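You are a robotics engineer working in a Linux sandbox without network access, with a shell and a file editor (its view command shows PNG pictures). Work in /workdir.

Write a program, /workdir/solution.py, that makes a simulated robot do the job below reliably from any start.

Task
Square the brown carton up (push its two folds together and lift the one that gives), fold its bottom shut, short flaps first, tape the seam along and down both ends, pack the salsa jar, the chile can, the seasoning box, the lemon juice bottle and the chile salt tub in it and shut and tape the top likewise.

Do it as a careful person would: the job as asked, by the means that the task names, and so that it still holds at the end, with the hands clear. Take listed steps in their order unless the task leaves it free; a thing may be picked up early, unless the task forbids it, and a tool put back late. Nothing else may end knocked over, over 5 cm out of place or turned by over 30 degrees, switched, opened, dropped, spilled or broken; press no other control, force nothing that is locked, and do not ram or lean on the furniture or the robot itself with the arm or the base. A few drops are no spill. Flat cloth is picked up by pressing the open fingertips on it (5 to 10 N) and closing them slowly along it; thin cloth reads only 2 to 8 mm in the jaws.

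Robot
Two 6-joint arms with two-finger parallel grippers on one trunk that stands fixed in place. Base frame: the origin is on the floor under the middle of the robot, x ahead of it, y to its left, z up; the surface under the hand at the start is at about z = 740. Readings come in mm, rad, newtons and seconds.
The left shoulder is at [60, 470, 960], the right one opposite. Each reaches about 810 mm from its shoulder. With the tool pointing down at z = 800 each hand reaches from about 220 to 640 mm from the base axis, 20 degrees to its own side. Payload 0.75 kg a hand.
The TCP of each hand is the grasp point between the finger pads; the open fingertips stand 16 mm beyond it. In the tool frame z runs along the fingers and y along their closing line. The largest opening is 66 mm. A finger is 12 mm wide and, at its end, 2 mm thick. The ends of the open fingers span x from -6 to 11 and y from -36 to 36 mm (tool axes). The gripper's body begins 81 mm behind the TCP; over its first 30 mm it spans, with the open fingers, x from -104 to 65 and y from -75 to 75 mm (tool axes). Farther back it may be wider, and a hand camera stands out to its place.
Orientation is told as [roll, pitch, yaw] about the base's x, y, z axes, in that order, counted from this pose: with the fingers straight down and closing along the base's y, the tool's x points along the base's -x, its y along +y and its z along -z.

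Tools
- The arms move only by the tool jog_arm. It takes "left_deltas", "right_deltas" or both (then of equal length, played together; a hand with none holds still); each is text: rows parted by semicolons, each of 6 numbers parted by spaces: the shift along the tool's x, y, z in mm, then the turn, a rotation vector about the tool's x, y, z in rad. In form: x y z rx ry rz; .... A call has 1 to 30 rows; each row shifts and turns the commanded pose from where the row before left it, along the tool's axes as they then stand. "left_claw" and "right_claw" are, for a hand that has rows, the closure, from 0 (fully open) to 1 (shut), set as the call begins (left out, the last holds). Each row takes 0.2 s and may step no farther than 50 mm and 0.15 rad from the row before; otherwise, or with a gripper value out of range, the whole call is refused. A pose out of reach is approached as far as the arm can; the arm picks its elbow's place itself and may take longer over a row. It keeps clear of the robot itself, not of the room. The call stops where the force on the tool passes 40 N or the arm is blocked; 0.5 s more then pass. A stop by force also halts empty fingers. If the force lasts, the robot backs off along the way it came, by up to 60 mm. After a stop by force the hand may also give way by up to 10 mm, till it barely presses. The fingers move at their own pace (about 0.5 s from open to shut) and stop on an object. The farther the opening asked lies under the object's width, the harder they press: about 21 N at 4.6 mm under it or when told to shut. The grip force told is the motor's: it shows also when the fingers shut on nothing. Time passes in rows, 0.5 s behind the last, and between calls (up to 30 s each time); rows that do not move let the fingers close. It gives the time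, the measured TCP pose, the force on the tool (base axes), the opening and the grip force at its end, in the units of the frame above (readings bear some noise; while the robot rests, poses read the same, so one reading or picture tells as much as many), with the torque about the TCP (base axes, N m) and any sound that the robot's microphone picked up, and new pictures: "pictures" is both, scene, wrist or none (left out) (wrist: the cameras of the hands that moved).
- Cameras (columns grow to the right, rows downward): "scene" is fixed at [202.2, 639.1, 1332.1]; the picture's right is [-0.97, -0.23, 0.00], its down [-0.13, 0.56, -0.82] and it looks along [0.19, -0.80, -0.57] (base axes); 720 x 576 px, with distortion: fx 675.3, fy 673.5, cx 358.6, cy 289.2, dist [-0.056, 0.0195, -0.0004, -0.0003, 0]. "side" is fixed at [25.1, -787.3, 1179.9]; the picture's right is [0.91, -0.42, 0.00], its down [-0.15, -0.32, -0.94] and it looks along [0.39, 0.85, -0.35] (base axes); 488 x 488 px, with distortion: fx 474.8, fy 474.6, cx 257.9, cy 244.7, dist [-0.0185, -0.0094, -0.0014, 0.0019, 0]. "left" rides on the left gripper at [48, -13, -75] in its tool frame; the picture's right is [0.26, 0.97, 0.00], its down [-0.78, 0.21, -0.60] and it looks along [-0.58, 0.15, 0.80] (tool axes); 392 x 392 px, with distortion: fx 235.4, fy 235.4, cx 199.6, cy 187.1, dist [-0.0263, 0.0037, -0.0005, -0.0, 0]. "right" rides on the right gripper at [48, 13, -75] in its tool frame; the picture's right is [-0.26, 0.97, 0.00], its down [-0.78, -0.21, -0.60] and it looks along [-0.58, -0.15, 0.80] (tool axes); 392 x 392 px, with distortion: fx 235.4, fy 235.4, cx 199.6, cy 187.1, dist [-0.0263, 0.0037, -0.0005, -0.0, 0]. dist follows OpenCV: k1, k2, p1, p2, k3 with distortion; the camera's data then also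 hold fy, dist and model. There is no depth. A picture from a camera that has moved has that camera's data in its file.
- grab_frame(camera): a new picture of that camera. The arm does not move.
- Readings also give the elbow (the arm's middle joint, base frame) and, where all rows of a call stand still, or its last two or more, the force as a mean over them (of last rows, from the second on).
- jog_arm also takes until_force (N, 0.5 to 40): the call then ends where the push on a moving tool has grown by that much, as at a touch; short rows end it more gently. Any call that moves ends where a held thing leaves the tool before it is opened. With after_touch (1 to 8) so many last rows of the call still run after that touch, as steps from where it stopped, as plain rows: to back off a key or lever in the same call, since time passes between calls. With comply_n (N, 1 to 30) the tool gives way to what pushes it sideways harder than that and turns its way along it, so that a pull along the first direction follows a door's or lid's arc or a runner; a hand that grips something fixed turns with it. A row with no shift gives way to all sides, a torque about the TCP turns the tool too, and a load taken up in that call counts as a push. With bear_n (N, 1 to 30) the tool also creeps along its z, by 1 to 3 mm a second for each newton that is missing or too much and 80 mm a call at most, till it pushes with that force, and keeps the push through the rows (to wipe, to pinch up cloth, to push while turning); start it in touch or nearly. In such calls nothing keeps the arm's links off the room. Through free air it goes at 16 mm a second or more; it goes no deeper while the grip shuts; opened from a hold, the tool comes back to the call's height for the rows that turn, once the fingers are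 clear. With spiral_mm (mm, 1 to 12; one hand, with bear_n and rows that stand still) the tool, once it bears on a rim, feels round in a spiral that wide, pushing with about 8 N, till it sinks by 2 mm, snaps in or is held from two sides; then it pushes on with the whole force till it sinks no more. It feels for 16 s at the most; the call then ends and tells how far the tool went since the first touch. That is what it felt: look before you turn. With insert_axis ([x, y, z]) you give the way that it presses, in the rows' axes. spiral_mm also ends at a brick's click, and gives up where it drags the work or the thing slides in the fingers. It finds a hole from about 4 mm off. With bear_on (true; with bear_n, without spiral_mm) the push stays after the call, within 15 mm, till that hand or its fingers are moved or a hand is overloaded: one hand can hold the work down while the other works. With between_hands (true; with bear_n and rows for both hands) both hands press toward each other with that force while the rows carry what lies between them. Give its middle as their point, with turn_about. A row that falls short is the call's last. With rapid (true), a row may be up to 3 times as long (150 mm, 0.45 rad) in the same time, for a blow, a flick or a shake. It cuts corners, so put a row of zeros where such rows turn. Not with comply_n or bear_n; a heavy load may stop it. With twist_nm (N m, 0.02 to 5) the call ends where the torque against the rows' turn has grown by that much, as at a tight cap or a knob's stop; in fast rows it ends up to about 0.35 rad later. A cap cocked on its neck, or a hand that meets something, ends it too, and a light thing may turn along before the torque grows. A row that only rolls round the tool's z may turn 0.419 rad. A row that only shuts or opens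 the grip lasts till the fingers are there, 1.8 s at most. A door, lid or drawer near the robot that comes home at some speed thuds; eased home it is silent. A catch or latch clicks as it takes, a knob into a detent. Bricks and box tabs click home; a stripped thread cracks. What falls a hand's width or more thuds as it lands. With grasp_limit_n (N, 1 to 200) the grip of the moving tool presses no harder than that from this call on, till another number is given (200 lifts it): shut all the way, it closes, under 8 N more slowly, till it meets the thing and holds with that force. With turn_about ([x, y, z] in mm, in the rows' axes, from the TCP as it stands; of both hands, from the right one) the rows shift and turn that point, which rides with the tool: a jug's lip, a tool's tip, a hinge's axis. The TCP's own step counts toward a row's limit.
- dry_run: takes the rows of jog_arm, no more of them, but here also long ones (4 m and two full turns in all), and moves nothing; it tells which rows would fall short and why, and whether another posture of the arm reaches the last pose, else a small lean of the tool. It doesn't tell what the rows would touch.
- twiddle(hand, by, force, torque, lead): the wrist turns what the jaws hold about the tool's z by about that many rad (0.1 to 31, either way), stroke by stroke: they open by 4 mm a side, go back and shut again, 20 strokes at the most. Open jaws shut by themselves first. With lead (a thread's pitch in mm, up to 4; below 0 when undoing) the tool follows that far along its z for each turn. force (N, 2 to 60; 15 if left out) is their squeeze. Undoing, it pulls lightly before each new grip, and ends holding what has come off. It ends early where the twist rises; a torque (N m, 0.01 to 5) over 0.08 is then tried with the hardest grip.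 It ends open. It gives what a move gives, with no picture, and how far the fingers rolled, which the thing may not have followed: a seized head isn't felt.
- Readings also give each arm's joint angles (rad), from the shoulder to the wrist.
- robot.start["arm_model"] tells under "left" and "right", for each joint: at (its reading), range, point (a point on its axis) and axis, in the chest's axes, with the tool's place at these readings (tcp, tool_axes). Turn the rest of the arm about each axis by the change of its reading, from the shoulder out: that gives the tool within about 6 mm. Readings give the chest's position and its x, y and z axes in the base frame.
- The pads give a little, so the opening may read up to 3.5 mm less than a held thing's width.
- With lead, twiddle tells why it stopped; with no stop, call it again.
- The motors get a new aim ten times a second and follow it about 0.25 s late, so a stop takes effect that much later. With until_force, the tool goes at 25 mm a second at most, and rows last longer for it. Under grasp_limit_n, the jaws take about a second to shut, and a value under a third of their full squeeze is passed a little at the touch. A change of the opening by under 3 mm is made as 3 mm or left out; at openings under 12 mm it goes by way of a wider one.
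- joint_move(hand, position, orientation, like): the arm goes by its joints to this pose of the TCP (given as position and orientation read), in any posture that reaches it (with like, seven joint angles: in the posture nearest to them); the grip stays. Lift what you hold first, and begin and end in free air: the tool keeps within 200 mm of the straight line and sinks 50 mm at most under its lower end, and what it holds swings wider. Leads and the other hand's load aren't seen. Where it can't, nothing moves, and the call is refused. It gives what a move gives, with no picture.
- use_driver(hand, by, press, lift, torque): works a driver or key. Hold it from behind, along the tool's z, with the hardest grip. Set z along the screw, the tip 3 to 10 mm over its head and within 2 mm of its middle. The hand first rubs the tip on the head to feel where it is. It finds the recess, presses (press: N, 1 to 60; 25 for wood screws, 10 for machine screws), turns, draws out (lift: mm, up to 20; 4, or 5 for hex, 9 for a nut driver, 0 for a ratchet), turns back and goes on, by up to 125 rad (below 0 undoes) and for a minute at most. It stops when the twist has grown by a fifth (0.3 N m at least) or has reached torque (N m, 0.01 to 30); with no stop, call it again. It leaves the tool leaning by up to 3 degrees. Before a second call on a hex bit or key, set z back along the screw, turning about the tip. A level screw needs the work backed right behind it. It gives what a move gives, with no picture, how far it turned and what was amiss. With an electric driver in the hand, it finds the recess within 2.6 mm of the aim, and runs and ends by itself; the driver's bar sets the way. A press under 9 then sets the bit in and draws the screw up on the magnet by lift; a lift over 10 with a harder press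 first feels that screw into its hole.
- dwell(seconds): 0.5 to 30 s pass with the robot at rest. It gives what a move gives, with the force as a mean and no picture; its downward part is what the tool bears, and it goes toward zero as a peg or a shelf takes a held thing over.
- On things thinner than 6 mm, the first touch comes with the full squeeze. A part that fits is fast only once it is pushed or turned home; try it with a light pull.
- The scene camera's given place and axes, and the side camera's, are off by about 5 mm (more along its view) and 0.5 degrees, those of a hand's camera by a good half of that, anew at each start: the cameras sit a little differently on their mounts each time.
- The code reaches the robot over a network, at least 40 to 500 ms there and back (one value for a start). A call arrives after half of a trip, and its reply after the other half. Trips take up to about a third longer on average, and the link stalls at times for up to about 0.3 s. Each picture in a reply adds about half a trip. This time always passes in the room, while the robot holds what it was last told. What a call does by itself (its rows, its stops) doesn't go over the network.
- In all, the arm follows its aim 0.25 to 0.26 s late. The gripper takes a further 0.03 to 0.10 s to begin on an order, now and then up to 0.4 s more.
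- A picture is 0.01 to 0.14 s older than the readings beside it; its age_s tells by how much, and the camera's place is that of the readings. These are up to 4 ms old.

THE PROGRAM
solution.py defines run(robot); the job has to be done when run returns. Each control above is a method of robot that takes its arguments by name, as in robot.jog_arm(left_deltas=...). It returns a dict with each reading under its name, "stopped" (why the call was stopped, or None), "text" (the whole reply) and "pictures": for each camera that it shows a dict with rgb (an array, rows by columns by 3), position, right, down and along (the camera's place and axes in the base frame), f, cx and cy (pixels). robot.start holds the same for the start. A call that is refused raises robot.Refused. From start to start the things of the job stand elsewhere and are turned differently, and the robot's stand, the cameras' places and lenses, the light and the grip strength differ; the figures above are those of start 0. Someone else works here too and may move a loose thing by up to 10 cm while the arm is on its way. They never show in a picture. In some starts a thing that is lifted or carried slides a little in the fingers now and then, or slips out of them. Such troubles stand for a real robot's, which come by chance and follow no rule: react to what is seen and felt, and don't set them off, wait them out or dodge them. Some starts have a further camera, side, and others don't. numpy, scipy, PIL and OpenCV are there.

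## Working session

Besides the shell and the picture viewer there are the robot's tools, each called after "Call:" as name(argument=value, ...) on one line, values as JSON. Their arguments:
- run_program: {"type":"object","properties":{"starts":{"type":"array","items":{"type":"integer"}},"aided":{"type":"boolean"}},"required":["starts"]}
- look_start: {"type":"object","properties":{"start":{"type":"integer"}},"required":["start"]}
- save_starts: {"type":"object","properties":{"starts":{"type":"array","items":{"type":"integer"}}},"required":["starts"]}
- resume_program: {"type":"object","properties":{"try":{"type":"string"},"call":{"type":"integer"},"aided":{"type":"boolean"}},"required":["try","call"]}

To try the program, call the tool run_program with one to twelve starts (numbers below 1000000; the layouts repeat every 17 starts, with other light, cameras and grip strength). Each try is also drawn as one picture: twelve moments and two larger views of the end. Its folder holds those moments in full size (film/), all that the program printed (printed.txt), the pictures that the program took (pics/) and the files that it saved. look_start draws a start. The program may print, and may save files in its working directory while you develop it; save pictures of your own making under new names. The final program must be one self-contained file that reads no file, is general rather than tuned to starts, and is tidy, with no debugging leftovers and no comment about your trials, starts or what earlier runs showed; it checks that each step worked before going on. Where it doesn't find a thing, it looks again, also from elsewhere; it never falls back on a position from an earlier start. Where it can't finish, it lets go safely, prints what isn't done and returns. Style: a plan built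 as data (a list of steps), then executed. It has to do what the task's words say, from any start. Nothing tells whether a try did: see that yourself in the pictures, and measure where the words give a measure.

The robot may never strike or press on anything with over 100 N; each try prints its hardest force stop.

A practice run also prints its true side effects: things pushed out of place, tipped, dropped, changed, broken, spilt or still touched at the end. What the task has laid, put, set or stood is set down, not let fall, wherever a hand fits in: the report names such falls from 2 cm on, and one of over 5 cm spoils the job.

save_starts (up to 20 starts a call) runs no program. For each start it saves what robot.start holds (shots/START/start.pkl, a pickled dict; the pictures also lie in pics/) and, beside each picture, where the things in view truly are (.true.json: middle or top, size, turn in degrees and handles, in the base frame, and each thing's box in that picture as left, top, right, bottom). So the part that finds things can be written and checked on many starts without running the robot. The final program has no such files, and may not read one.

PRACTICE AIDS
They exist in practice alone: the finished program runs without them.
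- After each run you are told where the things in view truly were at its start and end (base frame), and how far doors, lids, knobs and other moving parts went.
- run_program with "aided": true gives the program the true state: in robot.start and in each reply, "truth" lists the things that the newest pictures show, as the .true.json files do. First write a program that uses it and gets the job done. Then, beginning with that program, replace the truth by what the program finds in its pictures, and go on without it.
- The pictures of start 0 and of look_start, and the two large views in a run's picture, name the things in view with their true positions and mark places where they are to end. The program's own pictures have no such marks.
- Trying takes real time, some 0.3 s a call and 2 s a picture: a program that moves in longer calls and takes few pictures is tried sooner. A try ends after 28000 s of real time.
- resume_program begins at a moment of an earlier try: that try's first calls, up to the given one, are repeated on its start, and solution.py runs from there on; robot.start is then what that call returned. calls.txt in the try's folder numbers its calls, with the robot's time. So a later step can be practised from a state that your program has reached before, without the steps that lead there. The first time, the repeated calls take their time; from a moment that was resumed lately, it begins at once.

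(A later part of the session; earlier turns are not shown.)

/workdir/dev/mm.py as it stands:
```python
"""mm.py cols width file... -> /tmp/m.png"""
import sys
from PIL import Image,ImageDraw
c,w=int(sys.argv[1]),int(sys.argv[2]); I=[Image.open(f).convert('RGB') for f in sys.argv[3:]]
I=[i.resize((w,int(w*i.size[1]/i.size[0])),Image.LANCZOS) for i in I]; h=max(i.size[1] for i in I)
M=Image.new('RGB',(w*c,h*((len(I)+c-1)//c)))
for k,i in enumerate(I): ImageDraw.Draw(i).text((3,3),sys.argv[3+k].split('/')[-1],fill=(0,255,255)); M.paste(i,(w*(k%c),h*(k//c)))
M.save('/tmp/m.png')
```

```bash
cd /workdir && cat src/f_rig.py src/i_carry.py
```

```text
class Arm:
    """One arm: where it truly is, and what it must be told to get somewhere in spite of sag and friction."""
    STIFFNESS = np.array([100.0, 240.0, 300.0, 70.0, 125.0, 30.0])

    def __init__(self, hand, linkage, calibration, start):
        self.hand, self.linkage, self.calibration = hand, linkage, calibration
        self.lag = np.array([[0, 2.3], [-15, 10], [-7, 8], [0, 4], [0, 4], [0, 3.5]]) / 1000
        self.doubt = np.tile(np.diag([6e-3, 2e-3]) ** 2, (6, 1, 1))
        self.way, self.push, self.adrift = np.zeros(6), np.zeros(3), False
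        self.carry([])
        self.note(start)
        self.aim, self.told = self.read, self.read + self.lag[:, 0]

    def note(self, reply):
        self.read = np.array(reply[f'{self.hand}_joint angles'])[Linkage.JOINTS]
        self.gap, self.grip = reply[f'{self.hand}_finger_gap'], reply[f'{self.hand}_gripper_force']
        self.force = np.array(reply.get(f'{self.hand}_mean force', reply[f'{self.hand}_wrist_force']))

    def carry(self, blocks, point=(0.0, 0.0, 0.0)):
        """Note what the hand holds, as blocks in the tool's axes, and the point that it presses with."""
        self.cargo, self.load, self.point = blocks, [block.skin(15) for block in blocks], np.array(point)

    @property
    def joints(self):
        return self.read + self.calibration.zero(self.hand)

    @property
    def goal(self):
        """The true joint angles that the arm was last sent to."""
        return self.aim + self.calibration.zero(self.hand)

    @property
    def pose(self):
        return self.linkage.pose(self.joints)

    @property
    def target(self):
        return self.linkage.pose(self.goal)

    def tip(self, side=0.0):
        place, frame = self.pose
        return place + frame @ [0.0, side, 16.0]

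    def steady(self):
        """What the arm must be told to stay at its aim in free air."""
        return self.aim + self.lag[:, 0] + self.lag[:, 1] * self.way

    def row(self, q, push, limit):
        """The row that sends the arm to true joint angles, where it presses with a force."""
        aim = q - self.calibration.zero(self.hand)
        self.way = np.clip(self.way + (aim - self.aim) / 0.0015, -1, 1)
        self.aim, self.push = aim, push
        told = self.steady()
        if push.any():
            told = told + self.linkage.jacobian(q, self.point).T @ push / 1000 / self.STIFFNESS
        before = self.linkage.pose(self.told)
        for share in (1.0, 0.9, 0.8, 0.6, 0.4, 0.2):
            reached = self.told + share * (told - self.told)
            after = self.linkage.pose(reached)
            row = np.r_[(after[0] - before[0]) @ before[1], turn_of(before[1].T @ after[1])]
            if norm(row[:3]) < 49.5 * limit and norm(row[3:]) < 0.149 * limit:
                break
        self.told = reached
        return ' '.join(f'{value:.5f}' for value in row)

    def learn(self):
        """Improve sag and friction from where the arm came to rest in free air."""
        for j in range(6):
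            use = np.array([1.0, self.way[j]])
            self.doubt[j] += np.diag([3e-3, 2e-4]) ** 2
            gain = self.doubt[j] @ use / (use @ self.doubt[j] @ use + 1e-3 ** 2)
            self.lag[j] += gain * (self.told[j] - self.read[j] - use @ self.lag[j])
            self.doubt[j] -= np.outer(gain, use @ self.doubt[j])
        self.lag[:, 1] = np.clip(self.lag[:, 1], 0.001, 0.016)

    def halt(self, slack):
        """Note that the arm has stopped on its way; it is slack if the robot has taken its place for what it was told."""
        self.aim, self.push, self.adrift = self.read, np.zeros(3), True
        self.told = self.read if slack else self.steady()
        self.doubt[:, 0, 0] += 6e-3 ** 2

    def blocks(self, q=None, laden=True):
        """The arm, the hand and what it holds as blocks."""
        elbow, wrist, place, frame = self.linkage.links(self.joints if q is None else q)
        parts = PALM[self.hand] + [Block((0, side * (self.gap / 2 + 12), -27), (18, 12, 43)) for side in (-1, 1)]
        limbs = [Block((a + b) / 2, (38, 38, norm(b - a) / 2 + 20), axes(b - a, x=UP + 0.01 * AHEAD), 25)
                 for a, b in ((self.linkage.shoulder, elbow), (elbow, wrist))]
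        return limbs + [part.moved(place, frame) for part in parts + self.cargo * laden]

    def points(self, q, gap):
        """Points all over the hand and on what it carries."""
        place, frame = self.linkage.pose(q)
        return place + np.vstack([hand_points(self.hand, gap)] + self.load) @ frame.T


class Rig:
    """Both arms and the cameras. Poses are true ones, in the base frame; a station maps hands to poses."""

    def __init__(self, robot):
        self.robot = robot
        linkages = {hand: Linkage(hand, robot.start) for hand in HANDS}
        self.calibration = Calibration(linkages)
        self.arms = {hand: Arm(hand, linkages[hand], self.calibration, robot.start) for hand in HANDS}
        self.fixed_cameras = [camera for camera in ('scene', 'side') if camera in robot.start['pictures']]
        self.things = {'ledge': [LEDGE], 'table': [Block((400, 0, TABLE_Z - 50), (900, 900, 50))],
                       'shoulders': [Block(one.shoulder - 60 * UP, (48, 48, 115), rounding=48) for one in linkages.values()]}
        self.casts = {camera: np.zeros(2) for camera in Calibration.SLOTS}

    def note(self, reply):
        for arm in self.arms.values():
            arm.note(reply)
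        return reply

    def picture(self, camera):
        """A new picture, with what the arms cover marked."""
        reply = self.robot.grab_frame(camera=camera)
        own = self.arms.get(camera)
        picture = Picture(camera, reply['pictures'][camera], own.read if own else None, self.casts[camera])
        pose = self.calibration.camera(picture)
        for arm in self.arms.values():
            if arm is own:
                place, frame = arm.pose
                for side in (-1, 1):
                    picture.hide(place + finger_points(arm.gap, side) @ frame.T, pose, 8)
            else:
                for block in arm.blocks(laden=False):
                    picture.hide(block.corners(), pose, 4)
        return picture

    def play(self, paths, claw=None, push=None, **options):
        """Run the arms through lists of true joint angles."""
        count = max(len(path) for path in paths.values())
        before = {hand: self.arms[hand].push for hand in paths}
        for first in range(0, count, 30):
            call = dict(options)
            for hand, path in paths.items():
                last = np.array((push or {}).get(hand, np.zeros(3)), float)
                call[f'{hand}_deltas'] = '; '.join(
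                    self.arms[hand].row(path[min(k, len(path) - 1)], last + (before[hand] - last) * max(1 - (k + 1) / min(count, 4), 0),
                                        3 if options.get('rapid') else 1) for k in range(first, min(first + 30, count)))
                if hand in (claw or {}):
                    call[f'{hand}_claw'] = float(np.clip(1 - claw[hand] / 66, 0, 1))
            reply = self.note(self.robot.jog_arm(**call))
            stopped = reply['stopped']
            short = re.search(r'hand out of reach.*?row (\d+).*?short by ([\d.]+) mm', reply['text'])
            if stopped or short:
                for hand in paths:
                    self.arms[hand].halt(slack=bool(stopped))
                require(not stopped or 'until_force' in options, f'the arm was stopped: {stopped}')
                require(stopped or (count - first - int(short[1]) < 3 and float(short[2]) < 12), 'a hand fell short of a pose')
                return

    def anchor(self, hand):
        """Rows only ever shift the robot's aim; this move by the joints sets it, so that it is known."""
        arm = self.arms[hand]
        told = arm.steady()
        place, frame = arm.linkage.pose(told)
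        angles = Rotation.from_matrix(frame @ TOOL_AT_REST).as_euler('xyz')
        with contextlib.suppress(self.robot.Refused):
            self.note(self.robot.joint_move(hand=hand, position=place.tolist(), orientation=angles.tolist(),
                                            like=np.insert(told, 2, 0.0).tolist()))
            arm.told, arm.adrift = told, False

    def joint_path(self, hand, poses, q=None):
        """The joint angles along poses, or None if the arm cannot follow them."""
        linkage, path = self.arms[hand].linkage, [self.arms[hand].goal if q is None else q]
        for pose in poses:
            q = linkage.nearest(pose, path[-1])
            if q is None or linkage.room(q - self.calibration.zero(hand)) < 0.02 or np.abs(q - path[-1]).max() > 0.6:
                return None
            path.append(q)
        return path[1:]

    def go(self, *stations, step=30.0, swing=0.1, **options):
        """Move in straight lines through stations. `claw` maps hands to openings, `push` to forces."""
        poses = {hand: [self.arms[hand].target] for hand in stations[0]}
        for station in stations:
            count = max(len(line(poses[hand][-1], station[hand], step, swing)) for hand in poses)
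            for hand, way in poses.items():
                way += line(way[-1], station[hand], count=count)
        paths = {hand: self.joint_path(hand, way[1:]) for hand, way in poses.items()}
        require(all(paths.values()), 'a pose is out of reach')
        return self.play(paths, **options)

    def shift(self, shifts, **options):
        return self.go({hand: raised(self.arms[hand].target, by) for hand, by in shifts.items()}, **options)

    def claw(self, openings, rows=1, **options):
        paths = {hand: [self.arms[hand].goal] * rows for hand in openings}
        return self.play(paths, claw=openings, push={hand: self.arms[hand].push for hand in openings}, **options)

    def settle(self, *hands, within=1.8, tries=2):
        """In free air, correct what sag and friction have left."""
        for attempt in range(tries + 1):
            astray = []
            for hand in hands:
                arm = self.arms[hand]
                arm.learn()
                if norm(arm.pose[0] - arm.target[0]) > within and attempt < tries:
                    missing = arm.aim - arm.read
                    arm.way = np.where(np.abs(missing) > 0.0012, np.sign(missing), arm.way)
                    astray.append(hand)
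            hands = astray
            if not hands:
                return
            self.play({hand: [self.arms[hand].goal] for hand in hands})

    def clearance(self, hand, path, gap, blocks):
        """The least distance between a hand and some blocks along a path."""
        return least_distance(np.vstack([self.arms[hand].points(q, gap) for q in path]), blocks)

    def obstacles(self, *but):
        return [block for name, blocks in self.things.items() if name not in but for block in blocks]

    def posture(self, hand, pose, room=0.08):
        """True joint angles for a pose with some room to the limits, or None."""
        linkage = self.arms[hand].linkage
        q = linkage.posture(pose)
        return q if q is not None and linkage.room(q - self.calibration.zero(hand)) > room else None

    def workable(self, hand, poses, gap=66.0, but=None, room=0.08):
        """How well a hand can run through poses: its least clearance (mm, up to 100), or None if it cannot."""
        q = self.posture(hand, poses[0], room)
        way = [step for a, b in zip(poses, poses[1:]) for step in line(a, b, 25, 0.12)]
        path = None if q is None else self.joint_path(hand, poses[:1] + way, q)
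        if path is None or min(self.arms[hand].linkage.room(q - self.calibration.zero(hand)) for q in path) < room:
            return None
        return 100.0 if but is None else self.clearance(hand, path, gap, self.obstacles(*but))

    def effort(self, hand, pose, start=None):
        """About how many seconds a hand takes to get to a pose."""
        q = self.arms[hand].linkage.posture(pose)
        return float(np.abs((q - (self.arms[hand].goal if start is None else start)) * [2, 2, 2, 1, 1, 1]).max())

    def sweep(self, hand, postures, pace):
        """Joint angles that run evenly from posture to posture."""
        linkage, path = self.arms[hand].linkage, []
        for a, b in zip(postures, postures[1:]):
            poses = [linkage.pose(a + (b - a) * k / 6) for k in range(7)]
            need = max(max(norm(q[0] - p[0]) / 34, norm(turn_of(p[1].T @ q[1])) / 0.115) for p, q in zip(poses, poses[1:]))
            count = int(np.ceil(max(6 * need, np.abs(b - a).max() / 0.13, 0.1) / pace))
            path += [a + (b - a) * k / count for k in range(1, count + 1)]
        return path

    def route(self, hand, pose, gap, pace, things):
        """A way to a pose that keeps clear of some things: the direct one, else a longer one, else the freest one slowly."""
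        arm = self.arms[hand]
        first, last = arm.goal, self.posture(hand, pose, 0.03)
        require(last is not None, 'a pose is out of reach')

        def rooms(begin, path):
            points = np.vstack([arm.points(q, arm.gap) for q in begin] + [arm.points(q, gap) for q in path])
            return np.array([least_distance(points, blocks, 32.0) for blocks in things])

        ends = rooms([first], [last])
        margins = np.minimum(np.minimum(0.7 * ends - 1, ends - 4), 20)
        home, ups, tried = self.posture(hand, rest_pose(hand)), [], []
        for end in (arm.target, pose):
            back, *rise = (self.posture(hand, via) for via in (backed(end, 70), *(raised(end, by) for by in (50, 110, 180))))
            rise = [q for q in rise if q is not None]
            ups.append([[], rise] + [[q] for q in (*rise, back) if q is not None])
        plans = [[first] + a + middle + b[::-1] + [last] for a in ups[0] for b in ups[1] for middle in ([], [home])]
        for plan in sorted(plans, key=lambda qs: sum(np.abs((b - a) * [3, 3, 3, 1, 1, 1]).max() + 0.1 for a, b in zip(qs, qs[1:]))):
            path = self.sweep(hand, plan, 1.0)
            room = rooms(path[:5], path)
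            if (room >= margins).all():
                return self.sweep(hand, plan, pace)
            if (room >= np.minimum(margins, 5)).all():
                tried.append((room[room < margins].min(), plan))
        require(tried, f'no free way for the {hand} hand')
        return self.sweep(hand, max(tried, key=lambda one: one[0])[1], min(pace, 0.8))

    def travel(self, station, claw=None, pace=1.9, within=None):
        """Move through free air to a station, round whatever is known to be in the way."""
        gaps = {hand: (claw or {}).get(hand, self.arms[hand].gap) for hand in station}
        things = [*self.things.values()] + [self.arms[hand].blocks() for hand in HANDS if hand not in station]
        paths = {hand: self.route(hand, pose, gaps[hand], pace, things) for hand, pose in station.items()}
        if len(paths) == 2:
            pairs = [[paths[hand][min(k, len(paths[hand]) - 1)] for hand in HANDS] for k in range(max(map(len, paths.values())))]
            apart = [self.clearance('left', [a], gaps['left'], self.arms['right'].blocks(b)) for a, b in pairs]
            if min(apart) < min(30, apart[0] - 2, apart[-1] - 2):
                outer = max(HANDS, key=lambda hand: -SIDE[hand] * self.arms[hand].pose[0][1])
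                self.travel({outer: rest_pose(outer)}, None, pace)
                for hand in (OTHER[outer], outer):
                    self.travel({hand: station[hand]}, claw, pace, within)
                return
        rest = int(pace > 1)
        self.play({hand: path + path[-1:] * rest for hand, path in paths.items()}, claw, **({'rapid': True} if rest else {}))
        for hand in station:
            if self.arms[hand].adrift:
                self.anchor(hand)
        self.settle(*station, within=within or 0, tries=2 if within else 0)


def rest_pose(hand):
    """Where a hand waits, clear of the work."""
    return np.array([270.0, -SIDE[hand] * 330.0, 1060.0]), axes(-UP, x=-AHEAD)


def view_pose(hand, place, at, side):
    """The tool's pose at a place whose camera, on the given side of the hand, sees a point clear of the fingers."""
    seat, sight = np.array([48.0, 13.0 * SIDE[hand], -75.0]), axes([-0.31, -0.08 * SIDE[hand], 0.95], x=AHEAD)
    place, frame = np.array(place, float), np.zeros((3, 3))
    for _ in range(3):
        frame = axes(at - place - frame @ seat, x=side) @ sight.T
    return place, frame
def grasps(thing, foot, yaw, leans, tilt=0):
    """Poses that hold an upright thing from above. A lean above 0 has the camera low; a tilt has one finger low."""
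    closings = (yaw + 90, yaw - 90) if thing.period else range(0, 360, 20)
    return [(foot + (thing.height - thing.depth) * UP - 16 * bool(thing.period) * heading(closing + 90),
             axes(mix(-UP, -heading(closing + 90), lean), y=heading(closing)) @ about(0, rad(tilt)))
            for closing in closings for lean in leans]


def sighting(pose):
    """The pose short of a grasp from which the hand's camera sees the whole thing."""
    return shifted(raised(pose, 25.0), np.array([25.0, 0, -70, 0, 0.22, 0]))


def beside(job, thing):
    """What a hand that takes a thing need not keep clear of."""
    return thing.name, 'table', 'carton' if job.carton.angles['walls'] < 20 else 'table'


def best_grasp(job, thing, hands=HANDS, leans=(-48, -40, -32, -22, -11, 0, 11, 22, 35, 48), tilts=((0,), (-9, 9), (-15, 15))):
    """The hand and pose that take a thing with the most room around, and that room; None if it is out of reach."""
    rig, found = job.rig, []
    hands = [hand for hand in hands if thing.foot[2] != LEDGE_Z or SIDE[hand] * thing.foot[1] < 60]
    for some in tilts:
        poses = [pose for tilt in some for pose in grasps(thing, thing.foot, thing.yaw, leans, tilt)]
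        for hand, pose in itertools.product(hands, poses):
            if rig.posture(hand, pose, 0.15) is not None:
                room = rig.workable(hand, [sighting(pose), backed(pose, 48), pose, raised(pose, 60)], but=beside(job, thing), room=0.12)
                cost = 1.5 * rig.effort(hand, pose) + 20 * (1 + pose[1][2, 2]) + 4 * (SIDE[hand] * thing.foot[1] > 0)
                found += [] if room is None else [(min(room, 16) - cost, hand, pose, room)]
        if found:
            return max(found, key=lambda one: one[0])[1:]
    return None


def sighted(job, thing, hand, pose):
    """Look at a thing last thing before a grasp. Gives the grasp corrected, or None if the thing is not as it was."""
    before, yaw = thing.foot, thing.yaw
    if norm(job.arms[OTHER[hand]].pose[0] - pose[0]) < 300:
        job.rest(OTHER[hand])
    if not thing.find(job.views(job.look({hand: sighting(pose)})), before[2], near=before):
        return None
    job.note(thing)
    swing = wrap(thing.yaw - yaw, thing.period or 360)
    if norm(thing.foot - before) > 12 or abs(swing) > 12:
        return None
    return thing.foot + about(2, rad(swing)) @ (pose[0] - before), about(2, rad(swing)) @ pose[1]


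def gripped(job, thing, hand, pose):
    """Close a hand on a thing; tells whether it holds it."""
    rig, arm = job.rig, job.arms[hand]
    rig.go({hand: backed(pose, 48)})
    rig.settle(hand, within=1.5)
    rig.go({hand: pose}, step=14)
    rig.claw({hand: 0}, rows=3, grasp_limit_n=thing.squeeze)
    if abs(arm.gap - thing.grip + 2) > 7:
        rig.go({hand: pose}, {hand: pose}, {hand: backed(pose, 90)}, claw={hand: 66})
        return False
    place, frame = arm.pose
    frame = axes(cross(frame[:, 0], cross(UP, frame[:, 0]) * np.sign(frame[:, 1] @ cross(UP, frame[:, 0]))), x=frame[:, 0])
    thing.hold = (thing.foot - place) @ frame, frame.T @ about(2, rad(thing.yaw))
    arm.carry([solid.moved(*thing.hold) for solid in thing.solids])
    del rig.things[thing.name]
    return True


def pick(job, thing, choose):
    """Take a thing in the grasp that `choose` gives. Returns the hand."""
    for attempt in range(5):
        choice = choose()
        require(choice, f'the {thing.name} is out of reach')
        pose = sighted(job, thing, *choice[:2])
        if pose and gripped(job, thing, choice[0], pose):
            return choice[0]
        if pose or thing.score < 0.55:
            find_again(job, thing)
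    raise Trouble(f'the {thing.name} could not be taken')


def carried_to(thing, foot, yaw):
    """The tool's pose that stands a held thing upright at a place."""
    frame = about(2, rad(yaw)) @ thing.hold[1].T
    return foot - frame @ thing.hold[0], frame


def check_hold(job, hand, thing):
    """Make sure that a hand still has a thing; one that has slipped out is taken to be under the hand."""
    arm = job.arms[hand]
    if arm.gap < thing.grip - 14:
        thing.foot = level(arm.pose[0]) + job.floor_under(arm.pose[0]) * UP
        arm.carry([])
        raise Trouble(f'the {thing.name} has slipped out of the hand')


def lift(job, hand, thing):
    job.rig.shift({hand: 30.0}, step=12)
    check_hold(job, hand, thing)


def lowest(hand, pose, way=UP):
    """How low an open hand reaches, or how far against some other way."""
    return ((pose[0] + hand_points(hand, 66.0) @ pose[1].T) @ way).min()


def put(job, hand, thing, foot, yaw, gap=66.0, away=None):
    """Set a held thing down from just above its place, and leave it."""
    rig, pose = job.rig, carried_to(thing, foot, yaw)
    rig.go({hand: raised(pose, 22.0)}, step=22)
    rig.go({hand: pose}, step=3, push={hand: -2.0 * UP}, until_force=14)
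    rig.go({hand: job.arms[hand].target}, claw={hand: gap})
    thing.foot, thing.yaw = foot, yaw
    job.arms[hand].carry([])
    rig.go({hand: away or backed(pose, 70)}, step=25, grasp_limit_n=200)
    job.note(thing)


def parking_place(job, hand, thing):
    """A free place on the ledge beside the robot and the yaw that a held thing is to have there, or None."""
    rig, found = job.rig, []
    others = [other.foot for other in job.groceries.values() if other.name != thing.name]
    for x, y, swing in itertools.product((105, 15, -75), range(190, 331, 35), range(-180, 180, 30)):
        foot = np.array([x, -SIDE[hand] * y, LEDGE_Z])
        pose = carried_to(thing, foot, thing.yaw + swing)
        if all(norm(level(foot - other)) > 88 for other in others) and rig.posture(hand, pose, 0.2) is not None:
            found.append((rig.effort(hand, pose) + abs(x - 105) / 200, foot, thing.yaw + swing, pose))
    for _, foot, yaw, pose in sorted(found, key=lambda one: one[0]):
        room = rig.workable(hand, [raised(pose, 30.0), pose, backed(pose, 70)], but=('ledge',), room=0.15)
        if (room or 0) > 12 and lowest(hand, pose) > LEDGE_Z + 1:
            return foot, yaw
    return None


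def work_space(job):
    """Blocks that the carton and the hands will pass through."""
    start, end = job.carton, flat_carton(job.site + 70 * heading(-90), -90)
    sweep = [Block(start.middle + (end.middle - start.middle) * k, (190, 140, 50),
                   about(2, rad(-90 + (1 - k) * wrap(bearing(start.frame[:, 0]) + 90)))) for k in np.linspace(0, 1, 5)]
    return sweep + [Block(job.site + [0, -60, 0], (140, 280, 100)), Block(job.site + [160, 0, 0], (85, 95, 100))]


def set_aside(job, hand, *shapes):
    """Carry a thing that a hand has taken to the ledge, and leave it in the first of some shapes for which there is room."""
    lift(job, hand, shapes[0])
    for shape in shapes:
        place = parking_place(job, hand, shape)
        if place:
            job.rig.travel({hand: raised(carried_to(shape, *place), 30.0)}, pace=0.85)
            check_hold(job, hand, shapes[0])
            put(job, hand, shape, *place)
            shapes[0].foot = shape.foot
            return
    raise Trouble(f'there is no room to put the {shapes[0].name} aside')


def park(job, thing):
    set_aside(job, pick(job, thing, lambda: best_grasp(job, thing)), thing)


def clear_table(job):
    """Put the groceries that stand in the way on the ledge."""
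    space = work_space(job)
    for attempt in range(9):
        options = {thing: best_grasp(job, thing) for thing in job.groceries.values() if thing.foot[2] < LEDGE_Z
                   and min(block.distance(part.skin(12)).min() for block in space for part in thing.blocks()) < 0}
        if not options:
            return
        park(job, max(options, key=lambda one: min(options[one][2], 14) - one.foot[0] / 200 if options[one] else -99))
    raise Trouble('the table could not be cleared')
```

```bash
cd /workdir && cat dev/harness.py dev/full.py dev/sp.py dev/build.py && tail -30 runs/121_start14/printed.txt; ls runs/121_start14 | head -20
```

```text
"""dev runner: runs PLAN steps, saves the job after each step for resumes, logs truth"""
import sys,types,pickle,glob,time,resource,traceback,os
import numpy as np
resource.setrlimit(resource.RLIMIT_CPU,(900,900))
B=types.ModuleType('built'); sys.modules['built']=B
for _f in sorted(glob.glob('/workdir/src/*.py')): exec(compile(open(_f).read(),_f,'exec'),B.__dict__)
globals().update({k:v for k,v in B.__dict__.items() if not k.startswith('__')})
np.set_printoptions(precision=1,suppress=True,linewidth=220)
f0=lambda a:','.join('%.0f'%x for x in np.ravel(a))
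class Proxy:
    def __init__(s,robot): s.robot=robot; s.start=s.last=robot.start; s.Refused=robot.Refused; s.T={}; s.fresh={}; s.log=[]
    def __getattr__(s,n):
        if n.startswith('__'): raise AttributeError(n)
        def call(**k):
            r=getattr(s.robot,n)(**k); s.last=r if 'time_s' in r else s.last
            if n=='grab_frame': s.fresh={t['name']:t for t in r.get('truth') or []}; s.T.update(s.fresh)
            if r.get('stopped'): print('  STOP',r['time_s'],r['stopped'][:150])
            for l in r.get('text','').split('\n'):
                if ('heard' in l and l.replace('rip','').replace('snap','').strip(' ,')!='heard:') or 'short' in l: print('  ',r['time_s'],l[:150])
            s.log.append((n,k,{a:b for a,b in r.items() if a not in('pictures','text')})); return r
        return call
SEEN=[]; _pic=B.Rig.picture
def _keep(s,camera): p=_pic(s,camera); p.time=s.robot.last['time_s']; p.truth=dict(s.robot.fresh); p.pose=s.calibration.camera(p); SEEN.append(p); return p
B.Rig.picture=_keep
def key(r): return np.r_[r['time_s']/1.5,np.r_[r['left_joint angles'],r['right_joint angles']]/.01]
def save(job,k):
    P=job.rig.robot; job.rig.robot=None
    if type(P.robot).__name__!='Fake':
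        pickle.dump((job,k,P.T),open('job_%07.1f.pkl'%P.last['time_s'],'wb')); np.save('job_%07.1f.npy'%P.last['time_s'],key(P.last)); pickle.dump(P.log,open('log.pkl','wb')); pickle.dump(SEEN,open('seen_%07.1f.pkl'%P.last['time_s'],'wb')); SEEN.clear()
    job.rig.robot=P
B.Picture.__getstate__=lambda s:{k:v for k,v in s.__dict__.items() if k!='tones'}
def _set(s,d):
    s.__dict__.update(d); l=np.log(cv2.GaussianBlur(s.rgb.astype(np.float32),(0,0),0.8)+10); s.tones=np.dstack([l.mean(-1),l[...,0]-l[...,1],l[...,1]-l[...,2]])
B.Picture.__setstate__=_set
def load(run,t=None):
    fs=sorted(glob.glob(f'/workdir/runs/{run}*/job_*.pkl')); f=fs[-1] if t is None else min(fs,key=lambda f:abs(float(f[-11:-4])-t))
    return pickle.load(open(f,'rb'))
B.Arm.adrift=False; B.Arm.cargo=[]; B.Arm.point=np.zeros(3)
def begin(robot):
    P=Proxy(robot)
    if 'job' in vars(robot): job,k,P.T=robot.job
    elif robot.start['time_s']==0: return B.Job(P),0
    else:
        d,f=min((np.abs(np.load(f)-key(robot.start)).max(),f) for f in sorted(glob.glob('/workdir/runs/*/job_*.npy'))[::-1]); print('state',f[14:],'%.1f'%d); assert d<2
        job,k,P.T=pickle.load(open(f[:-3]+'pkl','rb'))
    for t in B.groceries(): g=job.groceries[t.name]; g.grip,g.depth,g.parts,g.squeeze=t.grip,t.depth,t.parts,t.squeeze; job.gun.squeeze=200
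    job.rig.robot=P; job.rig.note(robot.start); job.__dict__.setdefault('taped_end',0); return job,k
def truth(job,tag='',cam=None):
    P=job.rig.robot
    if cam: P.grab_frame(camera=cam)
    T=P.fresh; c=T.get('brown carton'); o=f"{tag} t={P.last['time_s']:.0f} "
    if c: o+=f"C {f0(c['centre'])} y{c['yaw']:.0f} t{c['tilt']} "
    w=[180-t['now'] if 'back' in n else t['now'] for n,t in T.items() if n.endswith('wall')]
    if w: o+='a=%.0f'%w[0]
    o+=''.join(f" {''.join(x[0] for x in n.split()[2:4]).upper()}={t['now']:.0f}" for n,t in sorted(T.items()) if 'flap' in n and abs(t['now'])>2.5 and not('bottom' in n and c and c['centre'][2]<815 and t['now']>85))
    if c and c['centre'][2]>785 and c['centre'][2]<815:
        for n in job.groceries:
            t=T.get(n)
            if t and norm(level(np.array(t['centre'])-c['centre']))<150: o+=f" {n.split()[-1]} {f0(t['centre'])}"+(f" t{t['tilt']}" if t.get('tilt',0)>2 else '')
    for h in getattr(job,'watch',()):
        a=job.arms[h]
        if a.pose[0][2]<1010: o+=f" |{h[0]} tip {f0(a.tip())} d{f0(a.target[0]-a.pose[0])} F{f0(a.force)} g{a.gap:.0f}"
    print(o)
def belief(job):
    c=job.carton
    if c is not None: print('   b',f0(c.plates()[0][0]),'y%.0f'%bearing(c.frame[:,0]),'a=%.0f'%c.angles['walls'],' '.join(f"{''.join(x[0] for x in n.split()).upper()}={a:.0f}" for n,a in sorted(c.angles.items()) if n!='walls' and abs(a)>2.5 and not('bottom' in n and c.frame[2,1]>.5)))
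def where(): return ''.join(l[:150].strip()+' / ' for l in traceback.format_exc().splitlines()[3:] if l.strip().startswith('File') and 'a_math' not in l).replace('File "/workdir/src/','').replace('", line ',':').replace('.py','')
def loud(fn):
    def f(job,*a):
        try: fn(job,*a)
        except Exception: print('  !!',where()); truth(job,'  !!','scene'); belief(job); raise
    return f
_acc=B.Job.accept
def _accept(s,fit):
    ok=_acc(s,fit); P=s.rig.robot
    if type(P.robot).__name__!='Fake' and (not ok or fit.score()<.5): print(f"  fit t={P.last['time_s']:.0f} {fit.score():.2f} n{fit.counts.sum():.0f}",ok)
    return ok
B.Job.accept=_accept
_tp=B.taped
def _taped(job,p): ok=_tp(job,p); ok or print('  not taped'); return ok
B.taped=_taped
def steps(job,k,last=99,retry=False):
    P=job.rig.robot
    for i in range(k,min(last+1,len(B.PLAN))):
        name,fn,*a=B.PLAN[i]; c0=time.process_time(); t0=P.last['time_s']
        try: assert B.perform(job,name,loud(fn),*a) if retry else fn(job,*a) is None
        except Exception: print('FAILED',i,name); print(where(),traceback.format_exc().splitlines()[-1][:130]); save(job,i); truth(job,'','scene'); belief(job); return False
        P.grab_frame(camera='scene'); save(job,i+1); truth(job,f"== {i} ({P.last['time_s']-t0:.0f}s) {P.last['time_s']}"); i in(1,2) or 15<i<21 or belief(job)
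    return True
def trace(job,hands='lr',cam='scene'):
    "truth after every Rig.go"
    go=B.Rig.go; job.watch=[h for h in HANDS if h[0] in hands]
    def g(s,*a,**k):
        r=go(s,*a,**k); truth(job,'  L%d'%[f.lineno for f in traceback.extract_stack() if 'f_rig' not in f.filename][-2],cam); return r
    B.Rig.go=g
def gun_truth(job):
    P=job.rig.robot; g=P.fresh.get('red tape gun')
    if not g or not g.get('handles'): return None
    c=np.array(g['centre']); d=np.array(g['handles'][0])-c; p,R=job.arms['right'].pose
    z=-R[:,0]; e=unit(-d); z=unit(z-e*(z@e)); f=np.cross(z,e); a=np.arctan2(16.9,93.8)
    x=e*np.cos(a)-f*np.sin(a); Rg=np.column_stack([x,np.cross(z,x),z]); return c+Rg@[141.5,-50.5,0],Rg
def gun_st(job,tag,cam='scene'):
    P=job.rig.robot; r=P.grab_frame(camera=cam); G=gun_truth(job); a=job.arms['right']; p,R=a.pose; T=P.T
    from PIL import Image; Image.fromarray(r['pictures'][cam]['rgb']).save(tag+'.png')
    Mt=(np.array(T['brown carton']['centre'])+T['brown carton back wall']['centre'])/2; ut=heading(T['brown carton']['yaw']); ut*=-np.sign(ut[1])
    M,u,v=B.standing(job.carton); o,F=job.gun.hold; d=p+R@(o+F@B.GUN_ROLLER)-M
    s=f"{tag} t={P.last['time_s']:.0f} bel {f0([d@u,d@v,d[2]-55])}"
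    if G: d=G[0]-Mt; s+=f" true {f0([d@ut,d@cross(UP,ut),d[2]-55])} n{np.degrees(np.arctan2(-G[1][2,1],-G[1][2,0])):.0f}"
    s+=f" M {f0(Mt)} y{T['brown carton']['yaw']:.0f} "+' '.join(f"{t['now']:.0f}" for n,t in sorted(T.items()) if 'flap' in n and abs(t['now'])>5 and ('front' in n or 'back' in n))
    job.gerr=(G[0]-Mt)-(p+R@(o+F@B.GUN_ROLLER)-M) if G else np.zeros(3)
    print(s,'d',f0(a.target[0]-p),'F',f0(a.force),'g%.1f'%a.gap,[(n,t.get('centre'),t.get('size')) for n,t in P.fresh.items() if 'tape' in n and 'gun' not in n] or '')
_mg=B.measure_gun
def _measure(job,pics):
    sc=_mg(job,pics)
    if sc<800 or np.abs((job.gun.seat-B.GUN_SEAT)/[14,9,12,3,7,5]).max()>1: print('  gun %.0f'%sc,f0(job.gun.seat))
    return sc
B.measure_gun=_measure
import sys,io; sys.path.insert(0,'/workdir/dev')
from harness import *
def run(robot):
    out=sys.stdout; sys.stdout=open('full.txt','w')
    try: job,k=begin(robot); steps(job,k,retry=True)
    finally:
        sys.stdout.close(); sys.stdout=out; L=open('full.txt').read().splitlines()
        print('\n'.join(l[:170] for l in L if not l.startswith(('==','   b','  gun')) and not l.endswith('True')))
        print(' '.join(l.split()[1]+':'+l.split()[2][1:-2] for l in L if l.startswith('==')))
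"""pictures by time: python3 dev/sp.py RUN_start T0 T1 [cols width] -> /tmp/m.png, with truth"""
exec(open('/workdir/dev/fk.py').read())
from PIL import Image
def seen(run,t0,t1): return [p for f in sorted(glob.glob(f'/workdir/runs/{run}*/seen_*')) if float(f[-11:-4])>=t0 for p in pickle.load(open(f,'rb')) if t0<=p.time<=t1]
if __name__=='__main__' and 'sp.py' in sys.argv[0]:
    fs=[]
    for i,p in enumerate(seen(sys.argv[1],float(sys.argv[2]),float(sys.argv[3]))):
        f=f'/tmp/{p.time:.0f}{p.camera}.png'; Image.fromarray(p.rgb).save(f); fs.append(f); c=p.truth.get('brown carton')
        print(f[5:-4],c and (f0(c['centre']),c['yaw']),' '.join(f"{''.join(x[0] for x in n.split()[2:4]).upper()}={t['now']:.0f}" for n,t in sorted(p.truth.items()) if 'flap' in n))
    os.system(f"python3 /workdir/dev/mm.py {' '.join(sys.argv[4:6]) or '4 380'} "+' '.join(fs))
import glob
def text(): return '\n\n'.join(open(f).read() for f in sorted(glob.glob('/workdir/src/*.py')))
if __name__=='__main__': open('/workdir/solution.py','w').write(text())
  STOP 328.0 stopped in row 12 (right hand): the held thing left the tool; the commanded pose is now the measured one
  !! l_tape:187, in tape_half / l_tape:73, in take_gun / f_rig:183, in go / f_rig:149, in play / 
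  !! t=328 C 231,2,864 y-89 t90 a=89 BB=45 FB=46 LB=87 RB=87
Trouble in the step "tape half of the bottom": the arm was stopped: stopped in row 12 (right hand): the held thing left the tool; the commanded pose is now the measured o
  STOP 726.2 stopped in row 5 (left hand): the force on the tool changed by as much as was asked; the commanded pose now lies on the row's line, as far along as th
  STOP 764.7 stopped in row 8 (right hand): the force on the tool changed by as much as was asked; the commanded pose now lies on the row's line, as far along as t
  STOP 1077.7 stopped in row 6 (right hand): the held thing left the tool; the commanded pose is now the measured one
  !! l_tape:192, in tape_half / l_tape:92, in lay_gun / f_rig:183, in go / f_rig:149, in play / 
  !! t=1078 C 384,-7,795 y-95 t90 a=89 BT=90 FT=90 LT=90 RT=90 jar 267,-44,785 can 278,47,777 box 337,-11,782 bottle 345,-57,789 tub 357,55,788
Trouble in the step "tape the other half of the top": the arm was stopped: stopped in row 6 (right hand): the held thing left the tool; the commanded pose is now the meas
Trouble in the step "tape the other half of the top": the tape gun was not found
Trouble in the step "tape the other half of the top": the tape gun was not found
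Trouble in the step "tape the other half of the top": the tape gun was not found
FAILED 26 tape the other half of the top
 AssertionError
 t=1341 C 384,-7,795 y-95 t90 a=89 BT=90 FT=90 LT=90 RT=90
0:41 1:0 2:79 3:27 4:26 5:22 6:24 7:23 8:36 9:20 10:18 11:129 12:37 13:90 14:27 15:24 16:33 17:38 18:38 19:41 20:38 21:16 22:28 23:22 24:90 25:36
calls.txt
film
film.png
full.txt
job_00041.4.npy
job_00041.4.pkl
job_00120.1.npy
job_00120.1.pkl
job_00147.4.npy
job_00147.4.pkl
job_00173.4.npy
job_00173.4.pkl
job_00195.0.npy
job_00195.0.pkl
job_00219.5.npy
job_00219.5.pkl
job_00242.1.npy
job_00242.1.pkl
job_00278.4.npy
job_00278.4.pkl
```

```bash
cd /workdir && timeout 120 python3 dev/sp.py 121_start14 1078 1112 4 380 | head -20; cat dev/fk.py dev/lg.py; tail -12 runs/121_start14/printed.txt
```

```text
1094right ('384,-7,795', -95.0) BT=90 FT=90 LB=90 LT=90 RT=90
1098right ('384,-7,795', -95.0) BT=90 LT=90
1098scene ('384,-7,795', -95.0) BT=90 LT=90
1098side ('384,-7,795', -95.0) BT=90 FT=90 LT=90 RT=90
1103left ('384,-7,795', -95.0) BT=90 FT=90 LT=90 RT=90
1103scene ('384,-7,795', -95.0) BT=90 FT=90 LT=90 RT=90
1103side ('384,-7,795', -95.0) BT=90 FT=90 LT=90 RT=90
1108left ('384,-7,795', -95.0) BT=90 FT=90 LT=90 RT=90
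1108scene ('384,-7,795', -95.0) BT=90 FT=90 LT=90 RT=90
1108side ('384,-7,795', -95.0) BT=90 FT=90 LT=90 RT=90
1112left ('384,-7,795', -95.0) BT=90 FT=90 LT=90 RT=90
1112scene ('384,-7,795', -95.0) BT=90 FT=90 LT=90 RT=90
1112side ('384,-7,795', -95.0) BT=90 FT=90 LT=90 RT=90
"""kinematic stand-in for checking reach and routes"""
import sys; sys.path.insert(0,'/workdir/dev')
from harness import *
class Fake:
    fake=1
    class Refused(Exception): pass
    def __init__(s,n,job=None):
        s.start=pickle.load(open(f'/workdir/shots/{n%17}/start.pkl','rb')); s.r=dict(s.start); s.K={h:Linkage(h,s.start) for h in HANDS}
        s.q={h:np.array(s.r[h+'_joint angles'])[Linkage.JOINTS] for h in HANDS}; s.sag=np.array([0,-15,-7,0,0,0])/1e3
        if job:
            s.job=job; s.q={h:a.read for h,a in job[0].arms.items()}
            for h,a in job[0].arms.items(): s.r[h+'_joint angles']=list(np.insert(a.read,2,0)); s.r[h+'_finger_gap']=a.gap; a.told=a.read+s.sag
            s.start=dict(s.r)
    def jog_arm(s,**k):
        for h in HANDS:
            if h+'_deltas' in k:
                q=s.q[h]+s.sag; P=s.K[h].pose(q); rows=k[h+'_deltas'].split(';'); m=3 if k.get('rapid') else 1
                for row in rows:
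                    v=np.array(row.split(),float); assert norm(v[:3])<=50*m and norm(v[3:])<=.15*m; P=shifted(P,v); q=s.K[h].nearest(P,q)
                s.q[h]=q-s.sag; s.r[h+'_joint angles']=list(np.insert(s.q[h],2,0))
                if h+'_claw' in k: s.r[h+'_finger_gap']=66*(1-k[h+'_claw'])
        s.r['time_s']+=.2*len(rows)+.7; return dict(s.r)
    def joint_move(s,**k): return dict(s.r)
    def dwell(s,seconds): s.r['time_s']+=seconds; return dict(s.r)
    def grab_frame(s,camera): s.r['time_s']+=.4; return dict(pictures=s.r['pictures'])
"""true tip places from a run's log: python3 dev/lg.py RUN_start T0 T1"""
exec(open('/workdir/dev/fk.py').read())
run=sys.argv[1]; job,k,T=load(run); L=pickle.load(open(glob.glob(f'/workdir/runs/{run}*/log.pkl')[0],'rb'))
for n,kw,r in L:
    if 'time_s' in r and float(sys.argv[2])<=r['time_s']<=float(sys.argv[3]):
        o=f"{r['time_s']:.1f} {n[:4]}"
        if n=='grab_frame':
            c=[t for t in r.get('truth') or [] if t['name']==(sys.argv[4] if len(sys.argv)>4 else 'brown carton')]; o+=f" {kw['camera']} "+(f"{f0(c[0]['centre'])} y{c[0]['yaw']:.0f}" if c else '')
        for h in HANDS:
            if h+'_deltas' in kw:
                a=job.arms[h]; a.note(r); o+=f" |{h[0]}{kw[h+'_deltas'].count(';')+1} "+(f"{f0(a.tip())}" if a.gap<20 else f"{f0(a.tip(-a.gap/2-1))} / {f0(a.tip(a.gap/2+1))}")+f" F{f0(a.force)} g{a.gap:.0f}"
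        print(o)
  STOP 764.7 stopped in row 8 (right hand): the force on the tool changed by as much as was asked; the commanded pose now lies on the row's line, as far along as t
  STOP 1077.7 stopped in row 6 (right hand): the held thing left the tool; the commanded pose is now the measured one
  !! l_tape:192, in tape_half / l_tape:92, in lay_gun / f_rig:183, in go / f_rig:149, in play / 
  !! t=1078 C 384,-7,795 y-95 t90 a=89 BT=90 FT=90 LT=90 RT=90 jar 267,-44,785 can 278,47,777 box 337,-11,782 bottle 345,-57,789 tub 357,55,788
Trouble in the step "tape the other half of the top": the arm was stopped: stopped in row 6 (right hand): the held thing left the tool; the commanded pose is now the meas
Trouble in the step "tape the other half of the top": the tape gun was not found
Trouble in the step "tape the other half of the top": the tape gun was not found
Trouble in the step "tape the other half of the top": the tape gun was not found
FAILED 26 tape the other half of the top
 AssertionError
 t=1341 C 384,-7,795 y-95 t90 a=89 BT=90 FT=90 LT=90 RT=90
0:41 1:0 2:79 3:27 4:26 5:22 6:24 7:23 8:36 9:20 10:18 11:129 12:37 13:90 14:27 15:24 16:33 17:38 18:38 19:41 20:38 21:16 22:28 23:22 24:90 25:36
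```

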